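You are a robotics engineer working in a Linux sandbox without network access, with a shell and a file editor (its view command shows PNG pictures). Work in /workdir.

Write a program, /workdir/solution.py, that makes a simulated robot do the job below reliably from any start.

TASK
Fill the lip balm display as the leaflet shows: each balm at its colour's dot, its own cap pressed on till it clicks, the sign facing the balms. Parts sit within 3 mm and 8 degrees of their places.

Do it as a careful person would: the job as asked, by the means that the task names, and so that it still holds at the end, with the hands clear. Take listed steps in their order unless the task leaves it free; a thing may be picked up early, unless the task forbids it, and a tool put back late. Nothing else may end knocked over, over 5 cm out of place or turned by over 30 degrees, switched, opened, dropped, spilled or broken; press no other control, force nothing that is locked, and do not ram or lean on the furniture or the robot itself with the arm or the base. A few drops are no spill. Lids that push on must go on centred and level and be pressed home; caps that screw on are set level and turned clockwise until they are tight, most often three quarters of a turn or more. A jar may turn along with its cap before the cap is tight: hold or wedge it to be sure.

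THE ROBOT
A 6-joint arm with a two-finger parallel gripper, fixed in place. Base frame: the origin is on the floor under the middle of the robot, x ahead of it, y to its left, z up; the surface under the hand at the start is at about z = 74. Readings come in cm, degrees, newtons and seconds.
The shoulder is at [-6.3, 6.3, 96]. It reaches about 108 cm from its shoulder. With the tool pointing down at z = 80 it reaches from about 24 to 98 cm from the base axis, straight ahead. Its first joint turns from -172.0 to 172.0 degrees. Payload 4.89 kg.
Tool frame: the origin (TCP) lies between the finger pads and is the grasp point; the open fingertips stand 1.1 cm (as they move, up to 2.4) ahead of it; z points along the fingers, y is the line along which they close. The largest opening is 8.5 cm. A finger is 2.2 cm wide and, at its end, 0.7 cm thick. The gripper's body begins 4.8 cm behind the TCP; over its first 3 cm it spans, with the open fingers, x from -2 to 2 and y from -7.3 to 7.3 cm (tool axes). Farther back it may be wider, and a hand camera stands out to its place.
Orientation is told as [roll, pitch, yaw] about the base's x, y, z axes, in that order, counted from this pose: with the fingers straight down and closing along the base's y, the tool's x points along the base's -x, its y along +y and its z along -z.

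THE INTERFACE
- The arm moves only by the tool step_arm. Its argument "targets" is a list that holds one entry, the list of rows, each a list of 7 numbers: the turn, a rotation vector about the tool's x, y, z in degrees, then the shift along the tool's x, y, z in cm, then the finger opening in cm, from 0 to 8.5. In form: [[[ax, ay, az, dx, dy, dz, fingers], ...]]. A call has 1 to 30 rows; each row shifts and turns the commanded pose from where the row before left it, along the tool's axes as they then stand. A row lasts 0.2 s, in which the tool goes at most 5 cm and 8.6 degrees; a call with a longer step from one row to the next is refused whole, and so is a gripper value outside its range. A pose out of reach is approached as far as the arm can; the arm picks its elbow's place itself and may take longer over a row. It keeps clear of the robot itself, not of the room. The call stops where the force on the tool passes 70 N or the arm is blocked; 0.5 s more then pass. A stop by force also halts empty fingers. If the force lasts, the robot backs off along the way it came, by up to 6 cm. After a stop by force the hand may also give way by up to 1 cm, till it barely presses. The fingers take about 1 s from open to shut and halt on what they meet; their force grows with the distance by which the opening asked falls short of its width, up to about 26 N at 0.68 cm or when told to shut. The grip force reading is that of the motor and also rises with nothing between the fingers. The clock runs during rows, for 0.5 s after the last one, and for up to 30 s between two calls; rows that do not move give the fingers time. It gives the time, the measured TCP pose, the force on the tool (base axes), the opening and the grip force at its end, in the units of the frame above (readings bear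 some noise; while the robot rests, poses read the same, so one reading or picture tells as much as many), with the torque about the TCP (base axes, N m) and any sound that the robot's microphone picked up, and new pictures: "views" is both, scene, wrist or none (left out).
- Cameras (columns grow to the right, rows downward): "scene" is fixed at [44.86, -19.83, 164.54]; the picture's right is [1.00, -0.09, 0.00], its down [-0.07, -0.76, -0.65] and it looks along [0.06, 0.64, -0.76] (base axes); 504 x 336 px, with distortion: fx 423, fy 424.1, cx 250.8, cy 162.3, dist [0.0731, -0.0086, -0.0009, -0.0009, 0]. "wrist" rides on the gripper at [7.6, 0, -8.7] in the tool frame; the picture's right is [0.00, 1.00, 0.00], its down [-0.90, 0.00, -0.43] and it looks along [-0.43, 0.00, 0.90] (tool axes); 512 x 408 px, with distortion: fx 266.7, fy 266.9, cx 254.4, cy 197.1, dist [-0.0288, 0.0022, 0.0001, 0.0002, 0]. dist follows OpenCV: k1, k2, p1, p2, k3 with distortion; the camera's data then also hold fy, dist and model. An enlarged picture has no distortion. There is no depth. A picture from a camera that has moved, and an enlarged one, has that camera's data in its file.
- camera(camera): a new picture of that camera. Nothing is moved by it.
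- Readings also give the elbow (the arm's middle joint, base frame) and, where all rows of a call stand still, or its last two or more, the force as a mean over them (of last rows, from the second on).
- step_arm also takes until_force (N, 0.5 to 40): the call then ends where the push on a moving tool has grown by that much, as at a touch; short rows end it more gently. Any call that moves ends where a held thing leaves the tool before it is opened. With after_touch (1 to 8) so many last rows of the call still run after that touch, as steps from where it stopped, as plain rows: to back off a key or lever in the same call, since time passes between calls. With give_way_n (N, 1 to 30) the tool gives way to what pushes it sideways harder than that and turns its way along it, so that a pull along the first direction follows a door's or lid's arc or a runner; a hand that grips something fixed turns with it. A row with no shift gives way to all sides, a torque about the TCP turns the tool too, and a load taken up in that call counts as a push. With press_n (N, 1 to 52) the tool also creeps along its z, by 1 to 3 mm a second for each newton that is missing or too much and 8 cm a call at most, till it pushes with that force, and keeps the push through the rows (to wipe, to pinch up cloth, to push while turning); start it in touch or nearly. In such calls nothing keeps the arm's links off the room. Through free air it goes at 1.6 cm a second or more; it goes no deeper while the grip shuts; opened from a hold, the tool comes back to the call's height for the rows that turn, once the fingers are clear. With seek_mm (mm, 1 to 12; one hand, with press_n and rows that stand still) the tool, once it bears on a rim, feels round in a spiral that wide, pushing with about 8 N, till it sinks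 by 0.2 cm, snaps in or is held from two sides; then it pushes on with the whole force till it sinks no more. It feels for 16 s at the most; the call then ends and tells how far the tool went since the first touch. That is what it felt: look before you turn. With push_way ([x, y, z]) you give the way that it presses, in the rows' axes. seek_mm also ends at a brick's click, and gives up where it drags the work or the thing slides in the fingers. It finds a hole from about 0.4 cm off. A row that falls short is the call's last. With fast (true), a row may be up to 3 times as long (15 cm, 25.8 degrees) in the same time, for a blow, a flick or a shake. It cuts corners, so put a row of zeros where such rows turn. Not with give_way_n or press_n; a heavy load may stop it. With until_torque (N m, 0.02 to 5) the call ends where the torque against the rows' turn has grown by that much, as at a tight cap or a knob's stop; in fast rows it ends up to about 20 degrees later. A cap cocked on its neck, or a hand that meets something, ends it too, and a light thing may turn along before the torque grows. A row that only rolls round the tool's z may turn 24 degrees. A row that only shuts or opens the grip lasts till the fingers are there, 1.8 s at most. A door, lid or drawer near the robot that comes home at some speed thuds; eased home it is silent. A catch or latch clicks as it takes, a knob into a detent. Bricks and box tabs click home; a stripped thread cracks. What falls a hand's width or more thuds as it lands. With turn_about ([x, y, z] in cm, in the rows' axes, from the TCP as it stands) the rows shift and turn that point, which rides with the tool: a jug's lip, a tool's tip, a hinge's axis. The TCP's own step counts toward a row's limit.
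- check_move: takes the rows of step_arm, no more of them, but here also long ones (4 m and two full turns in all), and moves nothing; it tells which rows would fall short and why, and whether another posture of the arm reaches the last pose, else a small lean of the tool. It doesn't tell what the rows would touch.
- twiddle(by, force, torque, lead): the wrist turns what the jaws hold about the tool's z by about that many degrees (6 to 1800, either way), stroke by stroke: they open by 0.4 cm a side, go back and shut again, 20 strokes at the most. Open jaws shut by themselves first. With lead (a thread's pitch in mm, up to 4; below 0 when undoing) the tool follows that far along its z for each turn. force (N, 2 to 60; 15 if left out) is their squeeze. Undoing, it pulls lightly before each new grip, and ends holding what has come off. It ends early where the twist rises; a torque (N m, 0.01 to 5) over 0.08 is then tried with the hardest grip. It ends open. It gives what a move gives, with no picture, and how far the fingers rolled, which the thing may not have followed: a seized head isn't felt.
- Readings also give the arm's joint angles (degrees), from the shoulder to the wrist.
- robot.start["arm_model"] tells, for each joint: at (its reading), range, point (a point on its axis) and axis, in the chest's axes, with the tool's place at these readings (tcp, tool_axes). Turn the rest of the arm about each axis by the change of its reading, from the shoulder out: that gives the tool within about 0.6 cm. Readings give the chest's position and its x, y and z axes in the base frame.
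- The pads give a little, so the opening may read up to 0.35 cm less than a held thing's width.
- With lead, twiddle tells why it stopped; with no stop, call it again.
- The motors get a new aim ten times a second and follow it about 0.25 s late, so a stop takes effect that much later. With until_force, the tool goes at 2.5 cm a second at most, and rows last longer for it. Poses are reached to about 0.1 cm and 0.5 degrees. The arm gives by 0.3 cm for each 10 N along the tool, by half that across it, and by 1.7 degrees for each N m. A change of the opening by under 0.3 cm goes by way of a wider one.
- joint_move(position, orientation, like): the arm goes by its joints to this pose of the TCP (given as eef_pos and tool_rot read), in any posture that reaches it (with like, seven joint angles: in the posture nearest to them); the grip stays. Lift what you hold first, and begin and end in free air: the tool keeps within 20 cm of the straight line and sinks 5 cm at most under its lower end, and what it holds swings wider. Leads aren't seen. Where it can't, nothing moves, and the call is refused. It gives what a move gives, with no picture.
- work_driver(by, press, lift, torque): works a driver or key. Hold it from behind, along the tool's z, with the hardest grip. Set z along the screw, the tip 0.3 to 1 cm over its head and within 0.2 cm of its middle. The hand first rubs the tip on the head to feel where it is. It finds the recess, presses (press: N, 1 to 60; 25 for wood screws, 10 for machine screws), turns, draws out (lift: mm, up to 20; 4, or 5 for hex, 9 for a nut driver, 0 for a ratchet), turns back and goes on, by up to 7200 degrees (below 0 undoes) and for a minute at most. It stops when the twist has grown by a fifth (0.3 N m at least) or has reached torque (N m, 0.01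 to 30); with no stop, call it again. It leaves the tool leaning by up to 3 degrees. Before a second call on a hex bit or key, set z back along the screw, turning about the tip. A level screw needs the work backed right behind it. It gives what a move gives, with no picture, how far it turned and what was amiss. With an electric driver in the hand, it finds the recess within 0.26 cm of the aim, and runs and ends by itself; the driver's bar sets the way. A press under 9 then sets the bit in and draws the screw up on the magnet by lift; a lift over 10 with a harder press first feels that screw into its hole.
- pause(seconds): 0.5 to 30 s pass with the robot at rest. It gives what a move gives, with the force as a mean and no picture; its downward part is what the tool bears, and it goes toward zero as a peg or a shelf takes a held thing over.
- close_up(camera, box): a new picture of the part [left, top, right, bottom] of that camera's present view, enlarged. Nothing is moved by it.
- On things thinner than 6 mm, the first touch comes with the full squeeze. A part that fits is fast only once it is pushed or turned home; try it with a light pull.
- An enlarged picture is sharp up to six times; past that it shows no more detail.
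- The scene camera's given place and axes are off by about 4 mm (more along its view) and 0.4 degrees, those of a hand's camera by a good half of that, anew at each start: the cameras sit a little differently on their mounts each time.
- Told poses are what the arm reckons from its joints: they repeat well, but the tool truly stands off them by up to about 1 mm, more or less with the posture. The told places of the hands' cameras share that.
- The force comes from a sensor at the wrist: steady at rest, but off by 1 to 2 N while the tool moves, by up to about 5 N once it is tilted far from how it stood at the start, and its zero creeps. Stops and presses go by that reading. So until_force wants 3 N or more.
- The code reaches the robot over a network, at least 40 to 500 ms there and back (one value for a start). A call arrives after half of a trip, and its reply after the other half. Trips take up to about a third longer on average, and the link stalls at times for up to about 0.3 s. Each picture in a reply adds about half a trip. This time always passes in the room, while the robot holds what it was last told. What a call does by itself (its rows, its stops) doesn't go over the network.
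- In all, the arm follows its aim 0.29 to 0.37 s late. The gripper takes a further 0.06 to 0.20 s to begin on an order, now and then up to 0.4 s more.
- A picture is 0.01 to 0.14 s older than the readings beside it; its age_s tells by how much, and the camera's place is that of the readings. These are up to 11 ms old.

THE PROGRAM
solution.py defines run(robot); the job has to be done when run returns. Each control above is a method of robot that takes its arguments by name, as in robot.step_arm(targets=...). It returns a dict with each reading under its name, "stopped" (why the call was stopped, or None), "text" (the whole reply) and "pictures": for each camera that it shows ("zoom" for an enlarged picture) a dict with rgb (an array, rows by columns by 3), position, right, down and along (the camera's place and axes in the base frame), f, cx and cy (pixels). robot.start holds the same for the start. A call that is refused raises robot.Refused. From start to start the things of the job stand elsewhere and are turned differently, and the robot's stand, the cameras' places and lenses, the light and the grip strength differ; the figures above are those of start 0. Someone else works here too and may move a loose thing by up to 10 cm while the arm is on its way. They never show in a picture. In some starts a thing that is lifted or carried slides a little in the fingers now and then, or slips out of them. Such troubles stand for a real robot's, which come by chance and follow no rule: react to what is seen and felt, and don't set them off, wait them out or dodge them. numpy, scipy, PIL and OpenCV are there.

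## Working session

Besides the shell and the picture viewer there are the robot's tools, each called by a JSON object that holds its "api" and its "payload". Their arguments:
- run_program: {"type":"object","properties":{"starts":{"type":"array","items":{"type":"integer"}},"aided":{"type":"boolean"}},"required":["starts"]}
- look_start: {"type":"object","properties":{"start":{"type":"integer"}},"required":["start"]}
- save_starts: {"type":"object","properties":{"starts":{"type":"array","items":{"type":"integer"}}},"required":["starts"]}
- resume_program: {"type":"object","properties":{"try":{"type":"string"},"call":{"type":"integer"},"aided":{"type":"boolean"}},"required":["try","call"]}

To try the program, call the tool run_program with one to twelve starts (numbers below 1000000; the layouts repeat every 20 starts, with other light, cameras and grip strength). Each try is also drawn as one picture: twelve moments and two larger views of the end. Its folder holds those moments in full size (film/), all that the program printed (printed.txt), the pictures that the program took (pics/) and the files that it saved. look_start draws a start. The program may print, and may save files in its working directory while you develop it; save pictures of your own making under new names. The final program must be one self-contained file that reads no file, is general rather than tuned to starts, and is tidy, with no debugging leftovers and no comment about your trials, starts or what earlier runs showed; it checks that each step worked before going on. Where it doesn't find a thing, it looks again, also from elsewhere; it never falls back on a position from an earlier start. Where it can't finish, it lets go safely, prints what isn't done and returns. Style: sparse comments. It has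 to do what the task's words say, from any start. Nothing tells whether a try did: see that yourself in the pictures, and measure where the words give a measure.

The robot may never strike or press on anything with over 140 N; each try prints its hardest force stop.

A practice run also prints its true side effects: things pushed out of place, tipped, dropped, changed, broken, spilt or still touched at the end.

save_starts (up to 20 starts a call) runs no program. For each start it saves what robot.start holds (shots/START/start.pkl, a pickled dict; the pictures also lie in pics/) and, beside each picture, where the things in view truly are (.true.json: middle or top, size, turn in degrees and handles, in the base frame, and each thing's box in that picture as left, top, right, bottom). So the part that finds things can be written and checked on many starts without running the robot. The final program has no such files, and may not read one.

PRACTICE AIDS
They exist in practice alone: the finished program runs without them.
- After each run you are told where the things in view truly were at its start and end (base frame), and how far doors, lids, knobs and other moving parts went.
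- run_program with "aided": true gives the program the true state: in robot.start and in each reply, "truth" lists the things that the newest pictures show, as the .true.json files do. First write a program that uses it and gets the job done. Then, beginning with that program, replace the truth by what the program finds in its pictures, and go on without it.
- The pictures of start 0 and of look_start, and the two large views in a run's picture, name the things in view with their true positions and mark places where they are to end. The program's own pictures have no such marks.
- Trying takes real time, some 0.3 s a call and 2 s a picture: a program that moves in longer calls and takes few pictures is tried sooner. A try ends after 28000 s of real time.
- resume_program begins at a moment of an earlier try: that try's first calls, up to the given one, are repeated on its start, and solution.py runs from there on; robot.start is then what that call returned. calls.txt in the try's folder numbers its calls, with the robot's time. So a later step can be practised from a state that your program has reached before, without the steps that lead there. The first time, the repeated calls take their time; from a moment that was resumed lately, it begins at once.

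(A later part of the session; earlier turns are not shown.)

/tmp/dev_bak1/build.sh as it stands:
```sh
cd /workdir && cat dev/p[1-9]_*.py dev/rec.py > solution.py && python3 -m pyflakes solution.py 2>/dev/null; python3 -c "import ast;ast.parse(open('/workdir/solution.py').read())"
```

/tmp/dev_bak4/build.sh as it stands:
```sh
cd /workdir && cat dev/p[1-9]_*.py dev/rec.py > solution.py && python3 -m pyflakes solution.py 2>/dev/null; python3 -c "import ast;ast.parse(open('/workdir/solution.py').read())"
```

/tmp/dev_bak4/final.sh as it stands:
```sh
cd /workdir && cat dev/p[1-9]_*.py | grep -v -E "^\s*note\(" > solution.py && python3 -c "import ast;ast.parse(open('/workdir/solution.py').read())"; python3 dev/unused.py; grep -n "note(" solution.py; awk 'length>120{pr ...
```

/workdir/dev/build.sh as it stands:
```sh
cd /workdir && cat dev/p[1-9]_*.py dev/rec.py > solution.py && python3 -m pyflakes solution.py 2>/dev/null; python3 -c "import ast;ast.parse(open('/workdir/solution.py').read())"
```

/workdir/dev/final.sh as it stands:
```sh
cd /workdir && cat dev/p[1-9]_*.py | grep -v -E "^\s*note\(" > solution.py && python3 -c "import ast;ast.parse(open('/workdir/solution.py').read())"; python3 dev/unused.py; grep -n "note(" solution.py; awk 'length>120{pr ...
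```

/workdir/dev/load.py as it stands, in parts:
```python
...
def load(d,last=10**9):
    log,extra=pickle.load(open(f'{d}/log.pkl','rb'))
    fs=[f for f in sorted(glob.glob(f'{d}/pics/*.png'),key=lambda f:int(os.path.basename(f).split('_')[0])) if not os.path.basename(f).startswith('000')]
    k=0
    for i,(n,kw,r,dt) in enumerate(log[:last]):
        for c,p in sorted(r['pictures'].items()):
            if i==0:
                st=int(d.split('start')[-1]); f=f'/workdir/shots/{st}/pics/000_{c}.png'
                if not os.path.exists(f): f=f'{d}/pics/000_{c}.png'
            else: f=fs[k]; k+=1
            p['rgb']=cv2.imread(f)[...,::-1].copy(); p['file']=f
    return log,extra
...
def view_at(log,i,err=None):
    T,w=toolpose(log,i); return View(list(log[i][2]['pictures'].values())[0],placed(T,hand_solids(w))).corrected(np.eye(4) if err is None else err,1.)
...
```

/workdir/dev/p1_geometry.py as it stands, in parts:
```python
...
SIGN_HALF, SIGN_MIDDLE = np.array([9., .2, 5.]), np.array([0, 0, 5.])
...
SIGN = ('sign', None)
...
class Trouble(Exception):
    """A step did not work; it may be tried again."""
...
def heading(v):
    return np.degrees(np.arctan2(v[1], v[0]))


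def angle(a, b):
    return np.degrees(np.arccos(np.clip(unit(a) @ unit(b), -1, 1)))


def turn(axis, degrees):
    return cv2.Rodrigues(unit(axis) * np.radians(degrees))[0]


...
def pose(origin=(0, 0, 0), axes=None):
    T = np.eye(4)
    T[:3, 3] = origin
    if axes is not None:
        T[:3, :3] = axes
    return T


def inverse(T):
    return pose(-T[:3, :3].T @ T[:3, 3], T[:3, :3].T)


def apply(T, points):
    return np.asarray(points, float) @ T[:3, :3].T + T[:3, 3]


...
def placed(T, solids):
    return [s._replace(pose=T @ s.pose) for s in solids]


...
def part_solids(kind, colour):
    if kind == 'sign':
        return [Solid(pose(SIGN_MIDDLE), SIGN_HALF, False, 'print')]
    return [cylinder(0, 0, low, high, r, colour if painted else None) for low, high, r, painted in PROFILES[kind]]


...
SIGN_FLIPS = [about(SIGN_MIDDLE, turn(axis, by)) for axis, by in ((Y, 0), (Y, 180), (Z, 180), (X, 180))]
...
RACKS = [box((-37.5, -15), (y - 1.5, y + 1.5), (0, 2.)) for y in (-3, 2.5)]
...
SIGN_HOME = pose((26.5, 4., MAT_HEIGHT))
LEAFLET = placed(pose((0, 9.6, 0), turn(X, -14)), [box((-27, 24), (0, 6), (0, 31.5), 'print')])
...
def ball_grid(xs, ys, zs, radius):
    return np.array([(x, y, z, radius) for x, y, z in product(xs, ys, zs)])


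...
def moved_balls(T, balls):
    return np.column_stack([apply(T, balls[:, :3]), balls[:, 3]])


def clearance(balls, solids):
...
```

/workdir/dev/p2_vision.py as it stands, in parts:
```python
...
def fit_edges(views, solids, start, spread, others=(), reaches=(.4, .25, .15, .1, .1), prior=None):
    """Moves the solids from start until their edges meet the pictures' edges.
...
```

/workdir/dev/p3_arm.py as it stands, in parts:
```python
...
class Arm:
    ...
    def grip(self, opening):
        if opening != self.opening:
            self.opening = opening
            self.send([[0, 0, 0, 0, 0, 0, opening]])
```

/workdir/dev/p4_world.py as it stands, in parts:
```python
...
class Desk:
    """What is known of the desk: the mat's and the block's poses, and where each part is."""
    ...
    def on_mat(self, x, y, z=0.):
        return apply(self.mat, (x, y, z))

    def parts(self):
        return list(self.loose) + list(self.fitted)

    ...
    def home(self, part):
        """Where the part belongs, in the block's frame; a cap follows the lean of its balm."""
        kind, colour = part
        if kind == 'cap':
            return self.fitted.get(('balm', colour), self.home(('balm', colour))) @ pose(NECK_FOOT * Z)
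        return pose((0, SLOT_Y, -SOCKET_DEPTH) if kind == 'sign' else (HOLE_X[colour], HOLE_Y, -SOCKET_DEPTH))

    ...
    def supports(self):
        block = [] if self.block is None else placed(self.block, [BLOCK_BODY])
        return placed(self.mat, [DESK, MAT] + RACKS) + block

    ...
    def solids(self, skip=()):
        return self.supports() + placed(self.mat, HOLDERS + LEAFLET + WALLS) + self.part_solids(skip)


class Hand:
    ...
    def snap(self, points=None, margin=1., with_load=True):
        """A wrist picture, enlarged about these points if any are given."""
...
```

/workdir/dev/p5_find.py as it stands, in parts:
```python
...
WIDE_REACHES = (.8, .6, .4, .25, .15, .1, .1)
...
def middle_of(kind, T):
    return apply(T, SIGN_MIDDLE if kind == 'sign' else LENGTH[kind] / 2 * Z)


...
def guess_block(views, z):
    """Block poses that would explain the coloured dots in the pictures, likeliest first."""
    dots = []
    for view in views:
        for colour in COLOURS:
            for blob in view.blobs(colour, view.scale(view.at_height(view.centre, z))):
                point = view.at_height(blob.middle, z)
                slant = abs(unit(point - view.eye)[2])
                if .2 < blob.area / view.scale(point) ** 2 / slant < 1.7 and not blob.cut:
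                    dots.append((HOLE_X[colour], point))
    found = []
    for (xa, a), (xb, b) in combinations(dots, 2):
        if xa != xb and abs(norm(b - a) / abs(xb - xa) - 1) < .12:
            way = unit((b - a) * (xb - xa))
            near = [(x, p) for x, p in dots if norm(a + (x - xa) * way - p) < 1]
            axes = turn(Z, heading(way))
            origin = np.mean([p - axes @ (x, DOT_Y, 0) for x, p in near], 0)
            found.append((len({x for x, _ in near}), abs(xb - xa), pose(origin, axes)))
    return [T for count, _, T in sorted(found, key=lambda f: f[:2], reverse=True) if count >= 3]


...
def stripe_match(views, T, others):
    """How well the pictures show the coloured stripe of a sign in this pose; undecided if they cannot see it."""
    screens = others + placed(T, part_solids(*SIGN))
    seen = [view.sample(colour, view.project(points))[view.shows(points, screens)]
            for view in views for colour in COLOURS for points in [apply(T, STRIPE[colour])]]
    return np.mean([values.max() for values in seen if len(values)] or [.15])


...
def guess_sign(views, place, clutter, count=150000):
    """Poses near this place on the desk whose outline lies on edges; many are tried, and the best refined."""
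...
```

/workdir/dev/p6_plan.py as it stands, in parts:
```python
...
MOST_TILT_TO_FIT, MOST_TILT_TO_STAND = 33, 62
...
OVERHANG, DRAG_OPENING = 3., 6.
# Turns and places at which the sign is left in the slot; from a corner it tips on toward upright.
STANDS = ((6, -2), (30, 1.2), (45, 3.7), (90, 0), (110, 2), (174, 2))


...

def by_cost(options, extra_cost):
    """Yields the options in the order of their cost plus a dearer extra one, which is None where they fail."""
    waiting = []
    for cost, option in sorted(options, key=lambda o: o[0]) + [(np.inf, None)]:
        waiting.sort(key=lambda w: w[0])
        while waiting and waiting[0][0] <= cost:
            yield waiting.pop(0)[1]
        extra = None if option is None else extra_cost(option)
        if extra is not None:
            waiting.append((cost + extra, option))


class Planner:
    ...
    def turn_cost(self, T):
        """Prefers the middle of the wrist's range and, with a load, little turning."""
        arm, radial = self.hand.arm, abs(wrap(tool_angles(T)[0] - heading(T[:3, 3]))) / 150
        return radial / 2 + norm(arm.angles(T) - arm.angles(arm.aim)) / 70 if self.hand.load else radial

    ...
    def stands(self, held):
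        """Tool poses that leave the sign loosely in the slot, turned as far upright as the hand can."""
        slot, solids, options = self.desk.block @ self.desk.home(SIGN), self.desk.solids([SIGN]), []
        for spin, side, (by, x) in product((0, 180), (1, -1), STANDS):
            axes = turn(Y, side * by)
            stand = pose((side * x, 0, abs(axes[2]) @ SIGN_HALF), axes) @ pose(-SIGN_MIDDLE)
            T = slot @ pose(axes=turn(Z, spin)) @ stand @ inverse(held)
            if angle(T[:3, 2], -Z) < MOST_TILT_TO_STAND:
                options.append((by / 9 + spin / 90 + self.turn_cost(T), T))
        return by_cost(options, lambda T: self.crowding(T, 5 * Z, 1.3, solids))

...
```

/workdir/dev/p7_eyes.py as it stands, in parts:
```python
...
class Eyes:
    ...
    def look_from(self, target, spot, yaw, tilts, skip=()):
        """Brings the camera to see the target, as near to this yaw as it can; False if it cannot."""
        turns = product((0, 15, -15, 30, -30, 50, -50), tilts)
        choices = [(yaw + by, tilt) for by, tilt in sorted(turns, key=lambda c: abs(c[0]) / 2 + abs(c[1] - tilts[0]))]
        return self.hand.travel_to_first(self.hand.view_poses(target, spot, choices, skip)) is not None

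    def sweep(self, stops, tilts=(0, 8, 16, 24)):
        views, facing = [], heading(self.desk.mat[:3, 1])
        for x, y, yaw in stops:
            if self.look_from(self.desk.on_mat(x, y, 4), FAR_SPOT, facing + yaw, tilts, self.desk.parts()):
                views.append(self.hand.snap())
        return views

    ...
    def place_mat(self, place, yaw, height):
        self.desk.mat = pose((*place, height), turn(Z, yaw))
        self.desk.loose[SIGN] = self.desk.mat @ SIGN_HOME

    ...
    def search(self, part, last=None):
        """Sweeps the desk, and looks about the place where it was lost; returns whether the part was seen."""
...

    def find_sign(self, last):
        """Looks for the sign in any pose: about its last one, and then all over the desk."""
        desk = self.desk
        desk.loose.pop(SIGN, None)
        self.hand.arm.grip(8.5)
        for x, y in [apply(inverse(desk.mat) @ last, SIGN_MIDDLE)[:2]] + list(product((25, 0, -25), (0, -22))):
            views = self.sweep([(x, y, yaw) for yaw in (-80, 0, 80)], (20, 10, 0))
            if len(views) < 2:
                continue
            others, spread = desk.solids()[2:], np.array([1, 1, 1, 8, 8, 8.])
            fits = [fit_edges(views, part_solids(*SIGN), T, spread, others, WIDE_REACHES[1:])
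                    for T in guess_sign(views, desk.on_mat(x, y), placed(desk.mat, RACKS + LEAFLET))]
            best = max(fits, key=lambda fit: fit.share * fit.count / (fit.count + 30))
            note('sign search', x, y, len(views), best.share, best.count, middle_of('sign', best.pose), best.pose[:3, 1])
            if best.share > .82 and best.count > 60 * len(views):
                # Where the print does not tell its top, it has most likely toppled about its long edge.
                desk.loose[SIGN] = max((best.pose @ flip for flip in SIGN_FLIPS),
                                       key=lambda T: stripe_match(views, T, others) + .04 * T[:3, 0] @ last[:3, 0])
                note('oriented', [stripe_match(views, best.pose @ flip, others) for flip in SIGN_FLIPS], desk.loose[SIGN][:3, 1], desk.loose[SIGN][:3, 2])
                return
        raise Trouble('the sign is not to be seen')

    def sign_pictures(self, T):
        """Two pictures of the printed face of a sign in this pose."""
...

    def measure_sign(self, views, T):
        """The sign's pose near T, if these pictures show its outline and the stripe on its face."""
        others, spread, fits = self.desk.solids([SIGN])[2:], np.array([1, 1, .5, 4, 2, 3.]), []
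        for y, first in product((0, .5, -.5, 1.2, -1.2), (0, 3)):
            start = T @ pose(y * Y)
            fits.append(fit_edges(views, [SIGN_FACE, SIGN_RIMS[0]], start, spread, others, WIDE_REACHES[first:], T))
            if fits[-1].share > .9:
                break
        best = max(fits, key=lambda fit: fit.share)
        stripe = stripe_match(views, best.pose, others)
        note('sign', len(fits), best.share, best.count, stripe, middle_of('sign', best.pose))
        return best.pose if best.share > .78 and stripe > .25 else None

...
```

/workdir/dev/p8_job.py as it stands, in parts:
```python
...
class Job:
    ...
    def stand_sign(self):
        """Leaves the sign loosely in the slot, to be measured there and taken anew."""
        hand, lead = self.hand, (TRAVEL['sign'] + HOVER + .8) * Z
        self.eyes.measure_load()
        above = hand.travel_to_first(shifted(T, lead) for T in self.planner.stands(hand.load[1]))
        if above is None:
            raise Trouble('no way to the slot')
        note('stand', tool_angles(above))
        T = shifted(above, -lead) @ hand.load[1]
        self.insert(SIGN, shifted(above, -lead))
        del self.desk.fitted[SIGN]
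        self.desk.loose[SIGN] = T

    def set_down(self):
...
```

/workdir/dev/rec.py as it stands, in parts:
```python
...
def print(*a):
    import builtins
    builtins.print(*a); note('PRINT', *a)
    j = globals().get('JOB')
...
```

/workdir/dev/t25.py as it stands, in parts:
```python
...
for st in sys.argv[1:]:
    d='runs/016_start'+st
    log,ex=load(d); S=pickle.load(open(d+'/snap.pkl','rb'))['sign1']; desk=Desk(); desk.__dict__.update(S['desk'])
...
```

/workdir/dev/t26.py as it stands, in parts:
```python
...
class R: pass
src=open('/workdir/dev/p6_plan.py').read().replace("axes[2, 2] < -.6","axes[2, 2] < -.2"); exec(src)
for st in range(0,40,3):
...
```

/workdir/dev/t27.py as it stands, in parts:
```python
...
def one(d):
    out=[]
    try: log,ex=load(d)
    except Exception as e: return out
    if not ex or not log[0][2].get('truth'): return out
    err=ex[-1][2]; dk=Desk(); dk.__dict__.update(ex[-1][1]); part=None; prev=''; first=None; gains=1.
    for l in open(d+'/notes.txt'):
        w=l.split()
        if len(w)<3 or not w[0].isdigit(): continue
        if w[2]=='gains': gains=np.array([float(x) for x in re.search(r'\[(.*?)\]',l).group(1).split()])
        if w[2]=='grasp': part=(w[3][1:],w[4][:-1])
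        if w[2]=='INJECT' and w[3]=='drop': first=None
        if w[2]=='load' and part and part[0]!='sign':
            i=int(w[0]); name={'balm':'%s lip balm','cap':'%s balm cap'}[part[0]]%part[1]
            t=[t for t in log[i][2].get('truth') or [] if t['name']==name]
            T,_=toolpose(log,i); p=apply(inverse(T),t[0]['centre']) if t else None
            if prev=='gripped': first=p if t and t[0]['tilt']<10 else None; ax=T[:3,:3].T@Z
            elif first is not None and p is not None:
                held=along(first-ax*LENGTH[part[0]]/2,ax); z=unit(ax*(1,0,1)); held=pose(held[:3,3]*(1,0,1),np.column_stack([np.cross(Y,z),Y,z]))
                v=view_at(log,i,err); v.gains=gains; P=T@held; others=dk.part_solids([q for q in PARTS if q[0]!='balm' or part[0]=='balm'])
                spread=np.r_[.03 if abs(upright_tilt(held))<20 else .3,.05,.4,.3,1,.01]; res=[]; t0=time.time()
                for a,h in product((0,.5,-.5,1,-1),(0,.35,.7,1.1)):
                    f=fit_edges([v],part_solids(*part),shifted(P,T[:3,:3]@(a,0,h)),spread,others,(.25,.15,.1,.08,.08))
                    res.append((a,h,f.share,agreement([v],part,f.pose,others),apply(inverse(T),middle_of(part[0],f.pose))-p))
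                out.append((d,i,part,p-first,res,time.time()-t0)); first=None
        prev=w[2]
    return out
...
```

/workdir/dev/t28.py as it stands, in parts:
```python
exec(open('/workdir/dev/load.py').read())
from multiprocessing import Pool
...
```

View /workdir/pics/a.png

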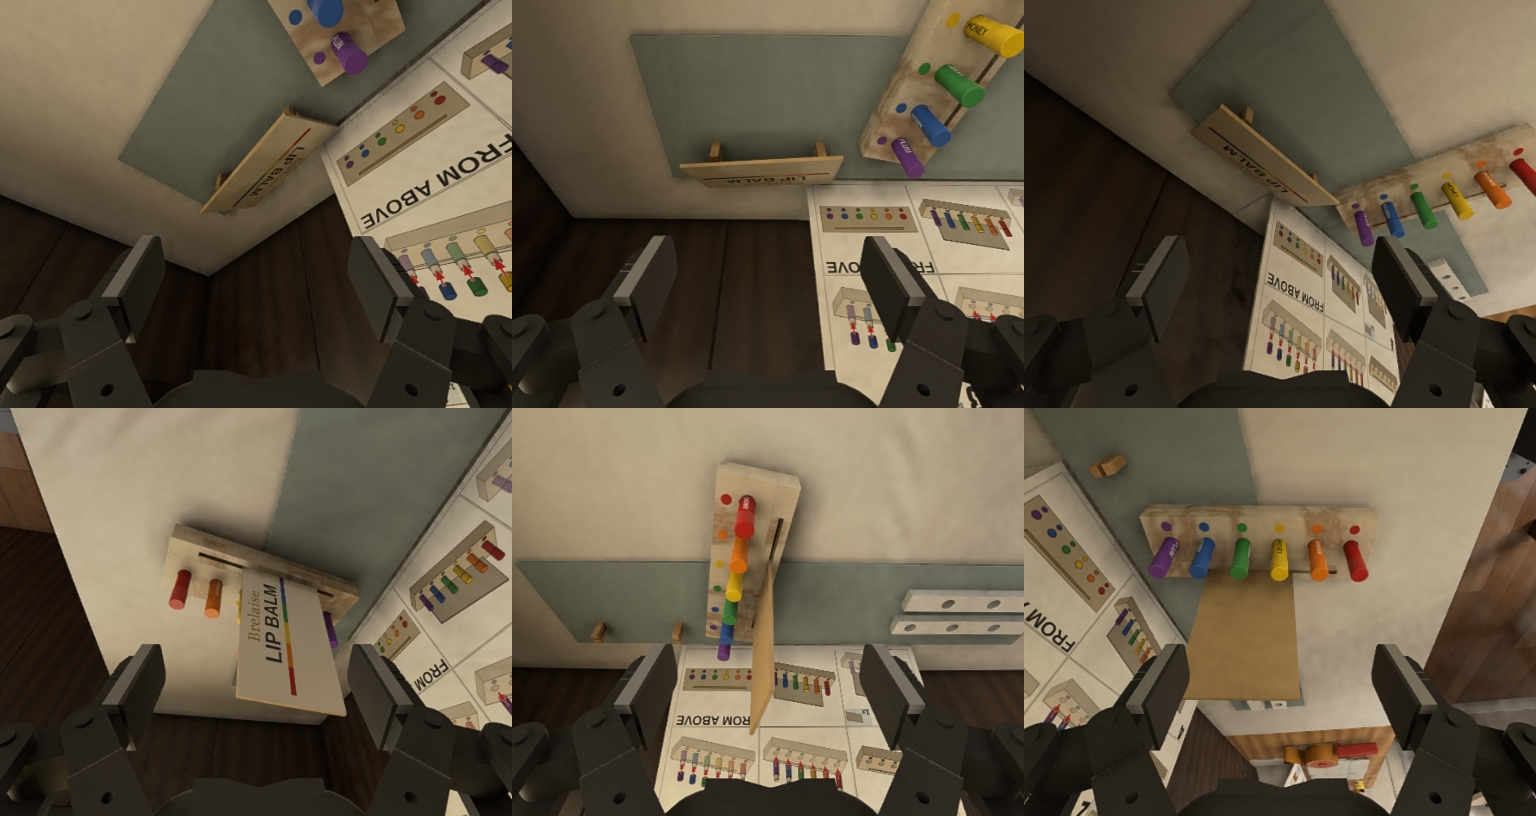

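```bash
cd /workdir; cat > dev/edit.py <<'EOF'
def edit(p,*pairs):
    p='/workdir/dev/'+p; s=open(p).read()
    for a,b in pairs:
        assert s.count(a)==1,(p,a,s.count(a)); s=s.replace(a,b)
    open(p,'w').write(s)
EOF
python3 - <<'EOF'
exec(open('/workdir/dev/edit.py').read())
edit('p5_find.py',("or [.15])","or [.06])"))
edit('p6_plan.py',("""# Turns and places at which the sign is left in the slot; from a corner it tips on toward upright.
STANDS = ((6, -2), (30, 1.2), (45, 3.7), (90, 0), (110, 2), (174, 2))
""","""# Turns and places at which the sign stays in the slot, and those from which it tips over into one of them.
STANDS, TIPPING_STANDS = ((6, -2), (90, 0), (174, 2)), ((30, 1.2), (45, 3.7), (110, 3.4))
"""),
("def by_cost(",'''def slot_poses(desk, stands):
    """Yields (cost, pose) for a sign that is left in the slot; upright and facing the balms is cheapest."""
    for spin, side, (by, x) in product((0, 180), (1, -1), stands):
        axes = turn(Y, side * by)
        stand = pose((side * x, 0, abs(axes[2]) @ SIGN_HALF), axes) @ pose(-SIGN_MIDDLE)
        yield by / 9 + spin / 90, desk.block @ desk.home(SIGN) @ pose(axes=turn(Z, spin)) @ stand


def by_cost('''),
("""        slot, solids, options = self.desk.block @ self.desk.home(SIGN), self.desk.solids([SIGN]), []
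        for spin, side, (by, x) in product((0, 180), (1, -1), STANDS):
            axes = turn(Y, side * by)
            stand = pose((side * x, 0, abs(axes[2]) @ SIGN_HALF), axes) @ pose(-SIGN_MIDDLE)
            T = slot @ pose(axes=turn(Z, spin)) @ stand @ inverse(held)
            if angle(T[:3, 2], -Z) < MOST_TILT_TO_STAND:
                options.append((by / 9 + spin / 90 + self.turn_cost(T), T))
""","""        solids, options = self.desk.solids([SIGN]), []
        for cost, stand in slot_poses(self.desk, STANDS + TIPPING_STANDS):
            T = stand @ inverse(held)
            if angle(T[:3, 2], -Z) < MOST_TILT_TO_STAND:
                options.append((cost + self.turn_cost(T), T))
"""))
s=open('/workdir/dev/p7_eyes.py').read()
a=s.index("    def find_sign("); b=s.index("    def measure_sign(")
s=s[:a]+'''    def find_sign(self, last):
        """Looks for the sign in any pose, about its last one and then all over the desk; returns whether it is seen."""
        desk = self.desk
        desk.loose.pop(SIGN, None)
        self.hand.arm.grip(8.5)
        for x, y in [apply(inverse(desk.mat) @ last, SIGN_MIDDLE)[:2]] + list(product((25, 0, -25), (0, -22))):
            views = self.sweep([(x, y, yaw) for yaw in (-80, 0, 80)], (20, 10, 0))
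            found = locate_sign(views, desk, desk.on_mat(x, y), last) if len(views) > 1 else None
            if found is not None:
                desk.loose[SIGN] = found
                return True
        return False

    def sign_pictures(self, T):
        """Two pictures of the printed face of a sign in this pose."""
        views, middle, spot = [], middle_of('sign', T), max(14, 9.5 + abs(T[2, :3]) @ SIGN_HALF - .5) * Z
        for by in (-30, 30, 0, -55, 55):
            yaw = heading(T[:3, 1]) + by
            if len(views) < 2 and self.look_from(middle, spot, yaw, (15, 25, 5, -5), self.desk.parts()):
                views.append(self.hand.snap(middle, 12))
        return views

'''+s[b:]
s=s.replace("max(14, 9.5 + abs(T[2, :3]) @ SIGN_HALF - .5) * Z","(9 + abs(T[2, :3]) @ SIGN_HALF) * Z")
open('/workdir/dev/p7_eyes.py','w').write(s)
open('/workdir/dev/p5_find.py','a').write('''

def locate_sign(views, desk, place, last):
    """The sign's pose near this place on the desk or near its last pose, if the pictures show it."""
    others, core = desk.solids([SIGN])[2:], ball_grid((-6, -3, 0, 3, 6), (0,), (2.6, 5, 7.4), 0)
    fits = [fit_edges(views, part_solids(*SIGN), T, np.array([1, 1, 1, 8, 8, 8.]), others, WIDE_REACHES[1:])
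            for T in guess_sign(views, place, placed(desk.mat, RACKS + LEAFLET)) + [last]]
    fits = [fit for fit in fits
            if fit.count > 60 * len(views) and clearance(moved_balls(fit.pose, core), desk.supports()) > -.3]
    best = max(fits, key=lambda fit: fit.share * fit.count / (fit.count + 30), default=None)
    note('sign search', len(views), *(best and (best.share, best.count, middle_of('sign', best.pose), best.pose[:3, 1]) or ()))
    if best is None or best.share < .77:
        return None
    note('oriented', [stripe_match(views, best.pose @ flip, others) for flip in SIGN_FLIPS])
    # Where the print does not tell its top, it has most likely toppled about its long edge.
    return max((best.pose @ flip for flip in SIGN_FLIPS),
               key=lambda T: stripe_match(views, T, others) + .015 * T[:3, 0] @ last[:3, 0])
''')
edit('p8_job.py',("""                self.eyes.find_sign(self.last_at.get(SIGN, self.desk.on_mat(*SIGN_HOME[:3, 3])))
""".replace("self.desk.on_mat(*SIGN_HOME[:3, 3])","self.desk.mat @ SIGN_HOME"),"""                if not self.eyes.find_sign(self.last_at.get(SIGN, self.desk.mat @ SIGN_HOME)):
                    self.tries[SIGN] += 3
                    raise Trouble('the sign is not to be seen')
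"""),
("""        self.desk.loose[SIGN] = T
""","""        stands = [stand for _, stand in slot_poses(self.desk, STANDS)]
        self.desk.loose[SIGN] = self.last_at[SIGN] = min(stands, key=lambda stand: np.square(stand - T)[:3, :3].sum())
"""))
edit('p7_eyes.py',("""        \"\"\"Looks for the sign in any pose, about its last one and then all over the desk; returns whether it is seen.\"\"\"""","""        \"\"\"Looks for the sign in any pose, near its last one and then all over the desk; returns whether seen.\"\"\""""))
EOF
sh dev/final.sh
cat > dev/t29.py <<'EOF'
# offline check of locate_sign on all logged sign searches
exec(open('/workdir/dev/load.py').read())
import re
from multiprocessing import Pool
OUT=[]
def note(*a): OUT.append(' '.join(('%.2f'%x if isinstance(x,float) else str(np.round(x,2)) if isinstance(x,(np.ndarray,list)) else str(x)) for x in a))
def one(job):
    d,i,x,y,gains=job
    log,ex=pickle.load(open(d+'/log.pkl','rb'))
    fs=sorted(glob.glob(d+'/pics/*.png'),key=lambda f:int(os.path.basename(f).split('_')[0])); idx=[k for k,l in enumerate(log) if k and l[2]['pictures']]
    dk=Desk(); dk.__dict__.update(ex[-1][1]); dk.loose.pop(SIGN,None); dk.fitted.pop(SIGN,None); views=[]
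    for k in [k for k in idx if k<=i][-3:]:
        list(log[k][2]['pictures'].values())[0]['rgb']=cv2.imread(fs[idx.index(k)])[...,::-1].copy()
        v=view_at(log,k,ex[-1][2]); v.gains=gains; views.append(v)
    OUT.clear(); T=locate_sign(views,dk,dk.on_mat(x,y),dk.mat@SIGN_HOME)
    return '%s %d (%.0f,%.0f) '%(d[5:],i,x,y)+' | '.join(OUT)
jobs=[]
for d in sorted(glob.glob('runs/01[7-9]*')+glob.glob('runs/02[0-6]*')):
    if not os.path.exists(d+'/notes.txt'): continue
    src=[f for f in (d,'runs/016_'+d.split('_')[1]) if os.path.exists(f+'/notes.txt') and 'gains' in open(f+'/notes.txt').read()][0]
    gains=np.array([float(x) for x in re.search(r'gains \[(.*?)\]',open(src+'/notes.txt').read()).group(1).split()])
    for l in open(d+'/notes.txt'):
        w=l.split()
        if w[2:4]==['sign','search'] and int(w[0])<180: jobs.append((d,int(w[0]),float(w[4]),float(w[5]),gains))
with Pool(2) as P:
    for l in P.imap(one,jobs): print(l,flush=True)
EOF
OMP_NUM_THREADS=1 timeout 560 python3 dev/t29.py | cut -c1-170
```

```text
unused def run
  2033  12494 100168 solution.py
017_start77 8 (22,-10) sign search 3 0.95 381 [61.07 21.72 74.6 ] [-0.05 -0.05  1.  ] | oriented [0.06 0.06 0.   0.  ]
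017_start77 27 (30,-32) sign search 3 0.94 389 [52.81  6.91 74.26] [ 0.   -0.01  1.  ] | oriented [0.06 0.06 0.   0.  ]
017_start77 46 (30,-32) sign search 3 0.95 341 [51.04  5.8  74.24] [ 0.01 -0.    1.  ] | oriented [0.06 0.06 0.   0.  ]
017_start77 68 (30,-33) sign search 3 0.90 355 [51.78  6.39 74.27] [ 0.01 -0.    1.  ] | oriented [0.06 0.06 0.   0.  ]
018_start80 8 (26,-7) sign search 3 0.96 355 [69.47 28.61 74.89] [ 0.01 -0.01  1.  ] | oriented [0.06 0.06 0.   0.  ]
018_start80 27 (28,-32) sign search 3 0.90 355 [55.66 12.52 74.22] [-0. -0.  1.] | oriented [0.06 0.06 0.   0.  ]
018_start80 46 (28,-32) sign search 3 0.87 355 [53.33 10.4  74.26] [0. 0. 1.] | oriented [0.06 0.06 0.   0.  ]
019_start69 8 (-7,-12) sign search 3 0.84 310 [45.44 34.06 81.62] [-0.51  0.62  0.59] | oriented [0. 0. 0. 0.]
020_start75 8 (4,-0) sign search 3 0.84 312 [58.56 51.55 77.1 ] [0.29 0.36 0.89] | oriented [0.06 0.06 0.   0.42]
021_start81 10 (27,4) sign search 3 0.83 334 [70.66 31.59 81.23] [0.69 0.72 0.03] | oriented [0.34 0.   0.06 0.06]
022_start82 8 (2,-9) sign search 3 0.93 227 [56.19 42.54 80.86] [ 0.93 -0.38  0.02] | oriented [0.18 0.   0.02 0.02]
024_start63 33 (26,4) sign search 3 0.83 343 [83.74 42.44 77.46] [0.36 0.4  0.84] | oriented [0.06 0.06 0.01 0.13]
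025_start80 8 (26,-7) sign search 3 0.97 355 [69.47 28.61 74.89] [ 0.01 -0.01  1.  ] | oriented [0.06 0.06 0.   0.  ]
025_start80 26 (28,-34) sign search 3 0.89 355 [55.11 12.18 74.25] [ 0. -0.  1.] | oriented [0.06 0.06 0.   0.  ]
025_start80 44 (28,-34) sign search 3 0.81 357 [53.32 10.59 74.32] [0.01 0.   1.  ] | oriented [0.06 0.06 0.   0.  ]
025_start80 50 (25,0) sign search 3 0.70 204 [100.19  37.18  79.46] [-0.72 -0.69  0.03]
025_start80 56 (25,-22) sign search 3 0.84 309 [53.29 10.59 74.26] [-0.   -0.01  1.  ] | oriented [0.06 0.06 0.   0.  ]
026_start63 33 (26,4) sign search 3 0.86 345 [83.82 42.38 77.53] [0.37 0.39 0.84] | oriented [0.06 0.06 0.01 0.14]
026_start63 92 (6,-10) sign search 3 0.25 223 [82.53 41.29 79.86] [ 0.69  0.72 -0.01]
026_start63 98 (25,0) sign search 3 0.63 367 [85.16 32.49 74.51] [-0.01  0.    1.  ]
026_start63 104 (25,-22) sign search 3 0.59 255 [85.1  32.45 74.55] [-0.01 -0.    1.  ]
026_start63 110 (0,0) sign search 3 0.34 196 [81.89 41.45 79.98] [ 0.74  0.68 -0.03]
026_start63 116 (0,-22) sign search 3 0.40 329 [45.53 52.24 75.39] [0.18 0.17 0.97]
026_start63 122 (-25,0) sign search 3
026_start63 128 (-25,-22) sign search 3 0.51 245 [16.51 46.68 77.86] [0.55 0.55 0.63]
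026_start63 137 (6,-10) sign search 3 0.41 296 [63.87 45.65 78.72] [0.05 0.05 1.  ]
026_start63 143 (25,0) sign search 3 0.39 347 [80.77 36.87 74.49] [-0. -0.  1.]
026_start63 149 (25,-22) sign search 3 0.63 301 [85.09 32.44 74.57] [-0.01 -0.    1.  ]
026_start63 155 (0,0) sign search 3 0.32 196 [81.94 41.36 79.95] [ 0.74  0.67 -0.06]
026_start63 161 (0,-22) sign search 3 0.38 198 [58.07 41.86 79.09] [-0.18  0.38  0.91]
026_start63 167 (-25,0) sign search 3
026_start63 173 (-25,-22) sign search 3 0.36 354 [29.75 46.4  80.03] [-0.54 -0.52  0.66]
```

```bash
cd /workdir; python3 dev/resume2.py
```

```text
(no output)
```

{"api": "resume_program", "payload": {"try": "015_start63", "call": 421}}

```text
start 63: the program ran to its end; ended at 1673 s after 316 calls; force stops 0; side effects: none; picture: runs/027_start63/film.png
truly, at the start (base frame, cm): marble display block middle [60.7, 45.0, 76.1], turned 34.0 degrees; red lip balm middle [40.0, 81.4, 77.8], turned -45.0 degrees; orange lip balm middle [32.1, 83.5, 77.8], turned 18.0 degrees; yellow lip balm middle [55.6, 68.7, 77.8], turned -152.0 degrees; green lip balm middle [40.7, 59.8, 74.8], turned -45.0 degrees; blue lip balm middle [49.8, 78.5, 77.8], turned 57.0 degrees; purple lip balm middle [36.9, 66.3, 77.2], turned -43.0 degrees; header sign middle [82.0, 41.4, 79.6], turned -45.0 degrees; red balm cap middle [77.7, 42.2, 75.6], turned -127.0 degrees; orange balm cap middle [77.5, 25.9, 74.9], turned -47.0 degrees; yellow balm cap middle [76.9, 38.3, 75.6], turned -44.0 degrees; green balm cap middle [83.2, 21.2, 75.0], turned 12.0 degrees; blue balm cap middle [65.0, 37.1, 74.9], turned -45.0 degrees; purple balm cap middle [64.8, 27.1, 75.0], turned -42.0 degrees
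truly, at the end (base frame, cm): marble display block middle [60.7, 44.9, 76.1], turned 34.0 degrees; red lip balm middle [52.9, 38.7, 79.0], turned -43.0 degrees; orange lip balm middle [56.2, 40.9, 79.0], turned 22.0 degrees; yellow lip balm middle [59.5, 43.2, 79.0], turned -147.0 degrees; green lip balm middle [62.8, 45.4, 79.0], turned -60.0 degrees; blue lip balm middle [66.2, 47.6, 79.0], turned 61.0 degrees; purple lip balm middle [69.5, 49.8, 79.0], turned -39.0 degrees; header sign middle [60.7, 48.5, 81.8], turned -146.0 degrees; red balm cap middle [52.9, 38.7, 81.7], turned -124.0 degrees; orange balm cap middle [56.2, 40.9, 81.7], turned -7.0 degrees; yellow balm cap middle [59.5, 43.2, 81.7], turned -37.0 degrees; green balm cap middle [62.8, 45.4, 81.7], turned 16.0 degrees; blue balm cap middle [66.2, 47.6, 81.7], turned -68.0 degrees; purple balm cap middle [69.5, 49.8, 81.7], turned -39.0 degrees; lip balm leaflet middle [70.5, 67.4, 89.0], turned -45.0 degrees; lip balm kit board middle [60.5, 57.3, 75.8], turned -45.0 degrees
checked True left ['sign']
WALL 1158 s, calls 317 (976 s), pictures 67 (98 s)
```

```bash
cd /workdir; r=$(ls runs | tail -1); grep -v -E " (fitted|block|SNAP|TRACE|feel|load|gripped)" runs/$r/notes.txt | cut -c1-150 | head -60; sh dev/final.sh
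```

```text
5 t934 mat [60.01 56.71] -45.11
13 t954 mat again [60.26 57.04] -44.86 1.56
13 t954 gains [0.97 1.00 1.07]
25 t982 calibrated 9 0.02 [-0.15 -0.11 0.02]
25 t982 height 74.07
25 t982 mat again [60.51 57.29] -44.94 1.48
33 t1000 sign search 3 0.80 345 [83.78 42.38 77.49] [0.37 0.39 0.84]
33 t1000 oriented (0.06 0.06 0.01 0.14)
34 t1008 grasp (sign None) [-38.48 -3.14 57.65] 2.00
47 t1045 stand [33.81 -6.18 -0.20]
51 t1057 seated 0.36 [0.40 0.10 -0.20] ()
59 t1073 sign 1 0.91 340 0.62 [57.32 46.07 82.28]
59 t1073 grasp (sign None) [33.26 38.51 0.72] 2.00
71 t1099 stand [33.50 -25.06 -0.57]
75 t1112 seated -0.10 [-0.20 -0.10 0.60] ()
79 t1120 sign 10 0.00 0 0.06 [58.97 47.26 84.88]
79 t1120 sign 10 0.00 0 0.06 [58.97 47.26 84.88]
79 t1120 sign 10 0.00 0 0.06 [58.97 47.26 84.88]
79 t1120 sign 10 0.00 0 0.06 [58.97 47.26 84.88]
87 t1168 sign search 3 0.96 253 [58.91 47.10 84.88] [0.56 -0.83 -0.00]
87 t1168 oriented (1.00 0.00 0.01 0.01)
92 t1184 sign 2 0.95 297 0.99 [58.87 47.08 84.94]
92 t1184 grasp (sign None) [34.50 44.99 -0.53] 2.00
105 t1214 stand [33.67 -14.92 -0.09]
109 t1228 seated -0.34 [-0.40 0.20 0.70] ()
118 t1245 sign 2 0.98 462 1.00 [60.66 48.28 81.92]
118 t1245 grasp (sign None) [33.97 6.61 -0.44] 2.00
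128 t1264 stand [33.89 5.92 -0.23]
132 t1276 seated 0.21 [-0.20 0.40 0.20] ()
140 t1291 sign 2 0.98 456 0.99 [60.63 48.27 81.93]
140 t1291 grasp (sign None) [34.07 6.60 -0.58] 2.00
150 t1312 stand [33.82 5.77 -0.27]
154 t1324 seated 0.14 [1.00 0.10 1.20] ()
162 t1339 sign 2 0.98 461 1.00 [60.59 48.31 81.92]
162 t1339 grasp (sign None) [33.90 6.61 -0.45] 2.00
172 t1359 stand [33.86 5.83 -0.19]
176 t1371 seated 0.18 [-0.10 0.40 0.60] ()
184 t1386 sign 2 0.98 456 1.00 [60.59 48.25 81.90]
184 t1386 grasp (sign None) [34.20 6.62 -0.50] 2.00
194 t1406 stand [33.96 5.92 -0.21]
198 t1419 seated 0.22 [0.20 -0.10 0.20] ()
206 t1434 sign 2 0.98 466 0.98 [60.59 48.35 81.95]
206 t1434 grasp (sign None) [34.34 6.76 -0.56] 2.00
216 t1454 stand [33.89 5.88 -0.27]
220 t1466 seated 0.26 [-0.60 0.10 0.30] ()
228 t1481 sign 2 0.98 457 1.00 [60.60 48.32 81.91]
228 t1481 grasp (sign None) [33.99 6.61 -0.45] 2.00
238 t1501 stand [33.85 5.91 -0.29]
242 t1512 seated 0.26 [-0.10 -0.30 0.00] ()
250 t1528 sign 2 0.99 461 1.00 [60.66 48.38 81.91]
250 t1528 grasp (sign None) [34.08 6.64 -0.43] 2.00
260 t1548 stand [33.85 5.83 -0.20]
264 t1561 seated -0.02 [-0.20 -0.30 0.60] ()
272 t1576 sign 2 0.97 456 1.00 [60.54 48.29 81.91]
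272 t1576 grasp (sign None) [34.30 6.56 -0.48] 2.00
282 t1596 stand [33.84 6.01 -0.22]
286 t1609 seated 0.14 [0.60 -0.70 1.10] ()
294 t1624 sign 2 0.99 461 1.00 [60.62 48.36 81.92]
294 t1624 grasp (sign None) [34.10 6.57 -0.39] 2.00
304 t1644 stand [33.93 5.90 -0.22]
unused def run
  2033  12494 100168 solution.py
```

```bash
cd /workdir; python3 - <<'EOF'
import pickle
s=pickle.load(open('shots/63/start.pkl','rb')); print(s['arm_model']['range'], s['arm_model']['at'], s['joint angles'])
log,ex=pickle.load(open('runs/027_start63/log.pkl','rb'))
for i in (60,75,128,132):
    r=log[i][2]; print(i,r.get('joint angles'),r.get('tool_rot'))
EOF
```

```text
[[-170.0, 170.0], [-95.0, 112.0], [0.0, 0.0], [2.0, 164.0], [-66.0, 273.0], [-170.0, 170.0], [-175.0, 175.0]] [1.45, 6.93, 0.0, 102.02, 108.94, 90.06, 1.48] [1.5, 6.9, 0.0, 102.0, 108.9, 90.1, 1.5]
60 [38.4, 26.2, 0.0, 87.5, 120.1, 103.6, 63.5] [-0.2, -15.1, -25.8]
75 [31.4, 50.8, 0.0, 50.2, 75.8, 91.6, -2.0] [-0.7, 25.3, 33.6]
128 [30.8, 34.1, 0.0, 82.6, 122.5, 89.8, -3.2] [-0.1, -5.8, 34.1]
132 [30.8, 36.3, 0.0, 85.1, 127.6, 89.8, -3.2] [-0.2, -6.2, 34.1]
```

```bash
cd /workdir; sh dev/final.sh; grep -n -E "SIDE_PENALTY|SIGN_TOP|truth|note\b|open\(" solution.py; cp solution.py dev/final_v2.txt; rm -rf /tmp/dev_bak5; cp -r dev /tmp/dev_bak5
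```

```text
unused def run
  2033  12494 100168 solution.py
```

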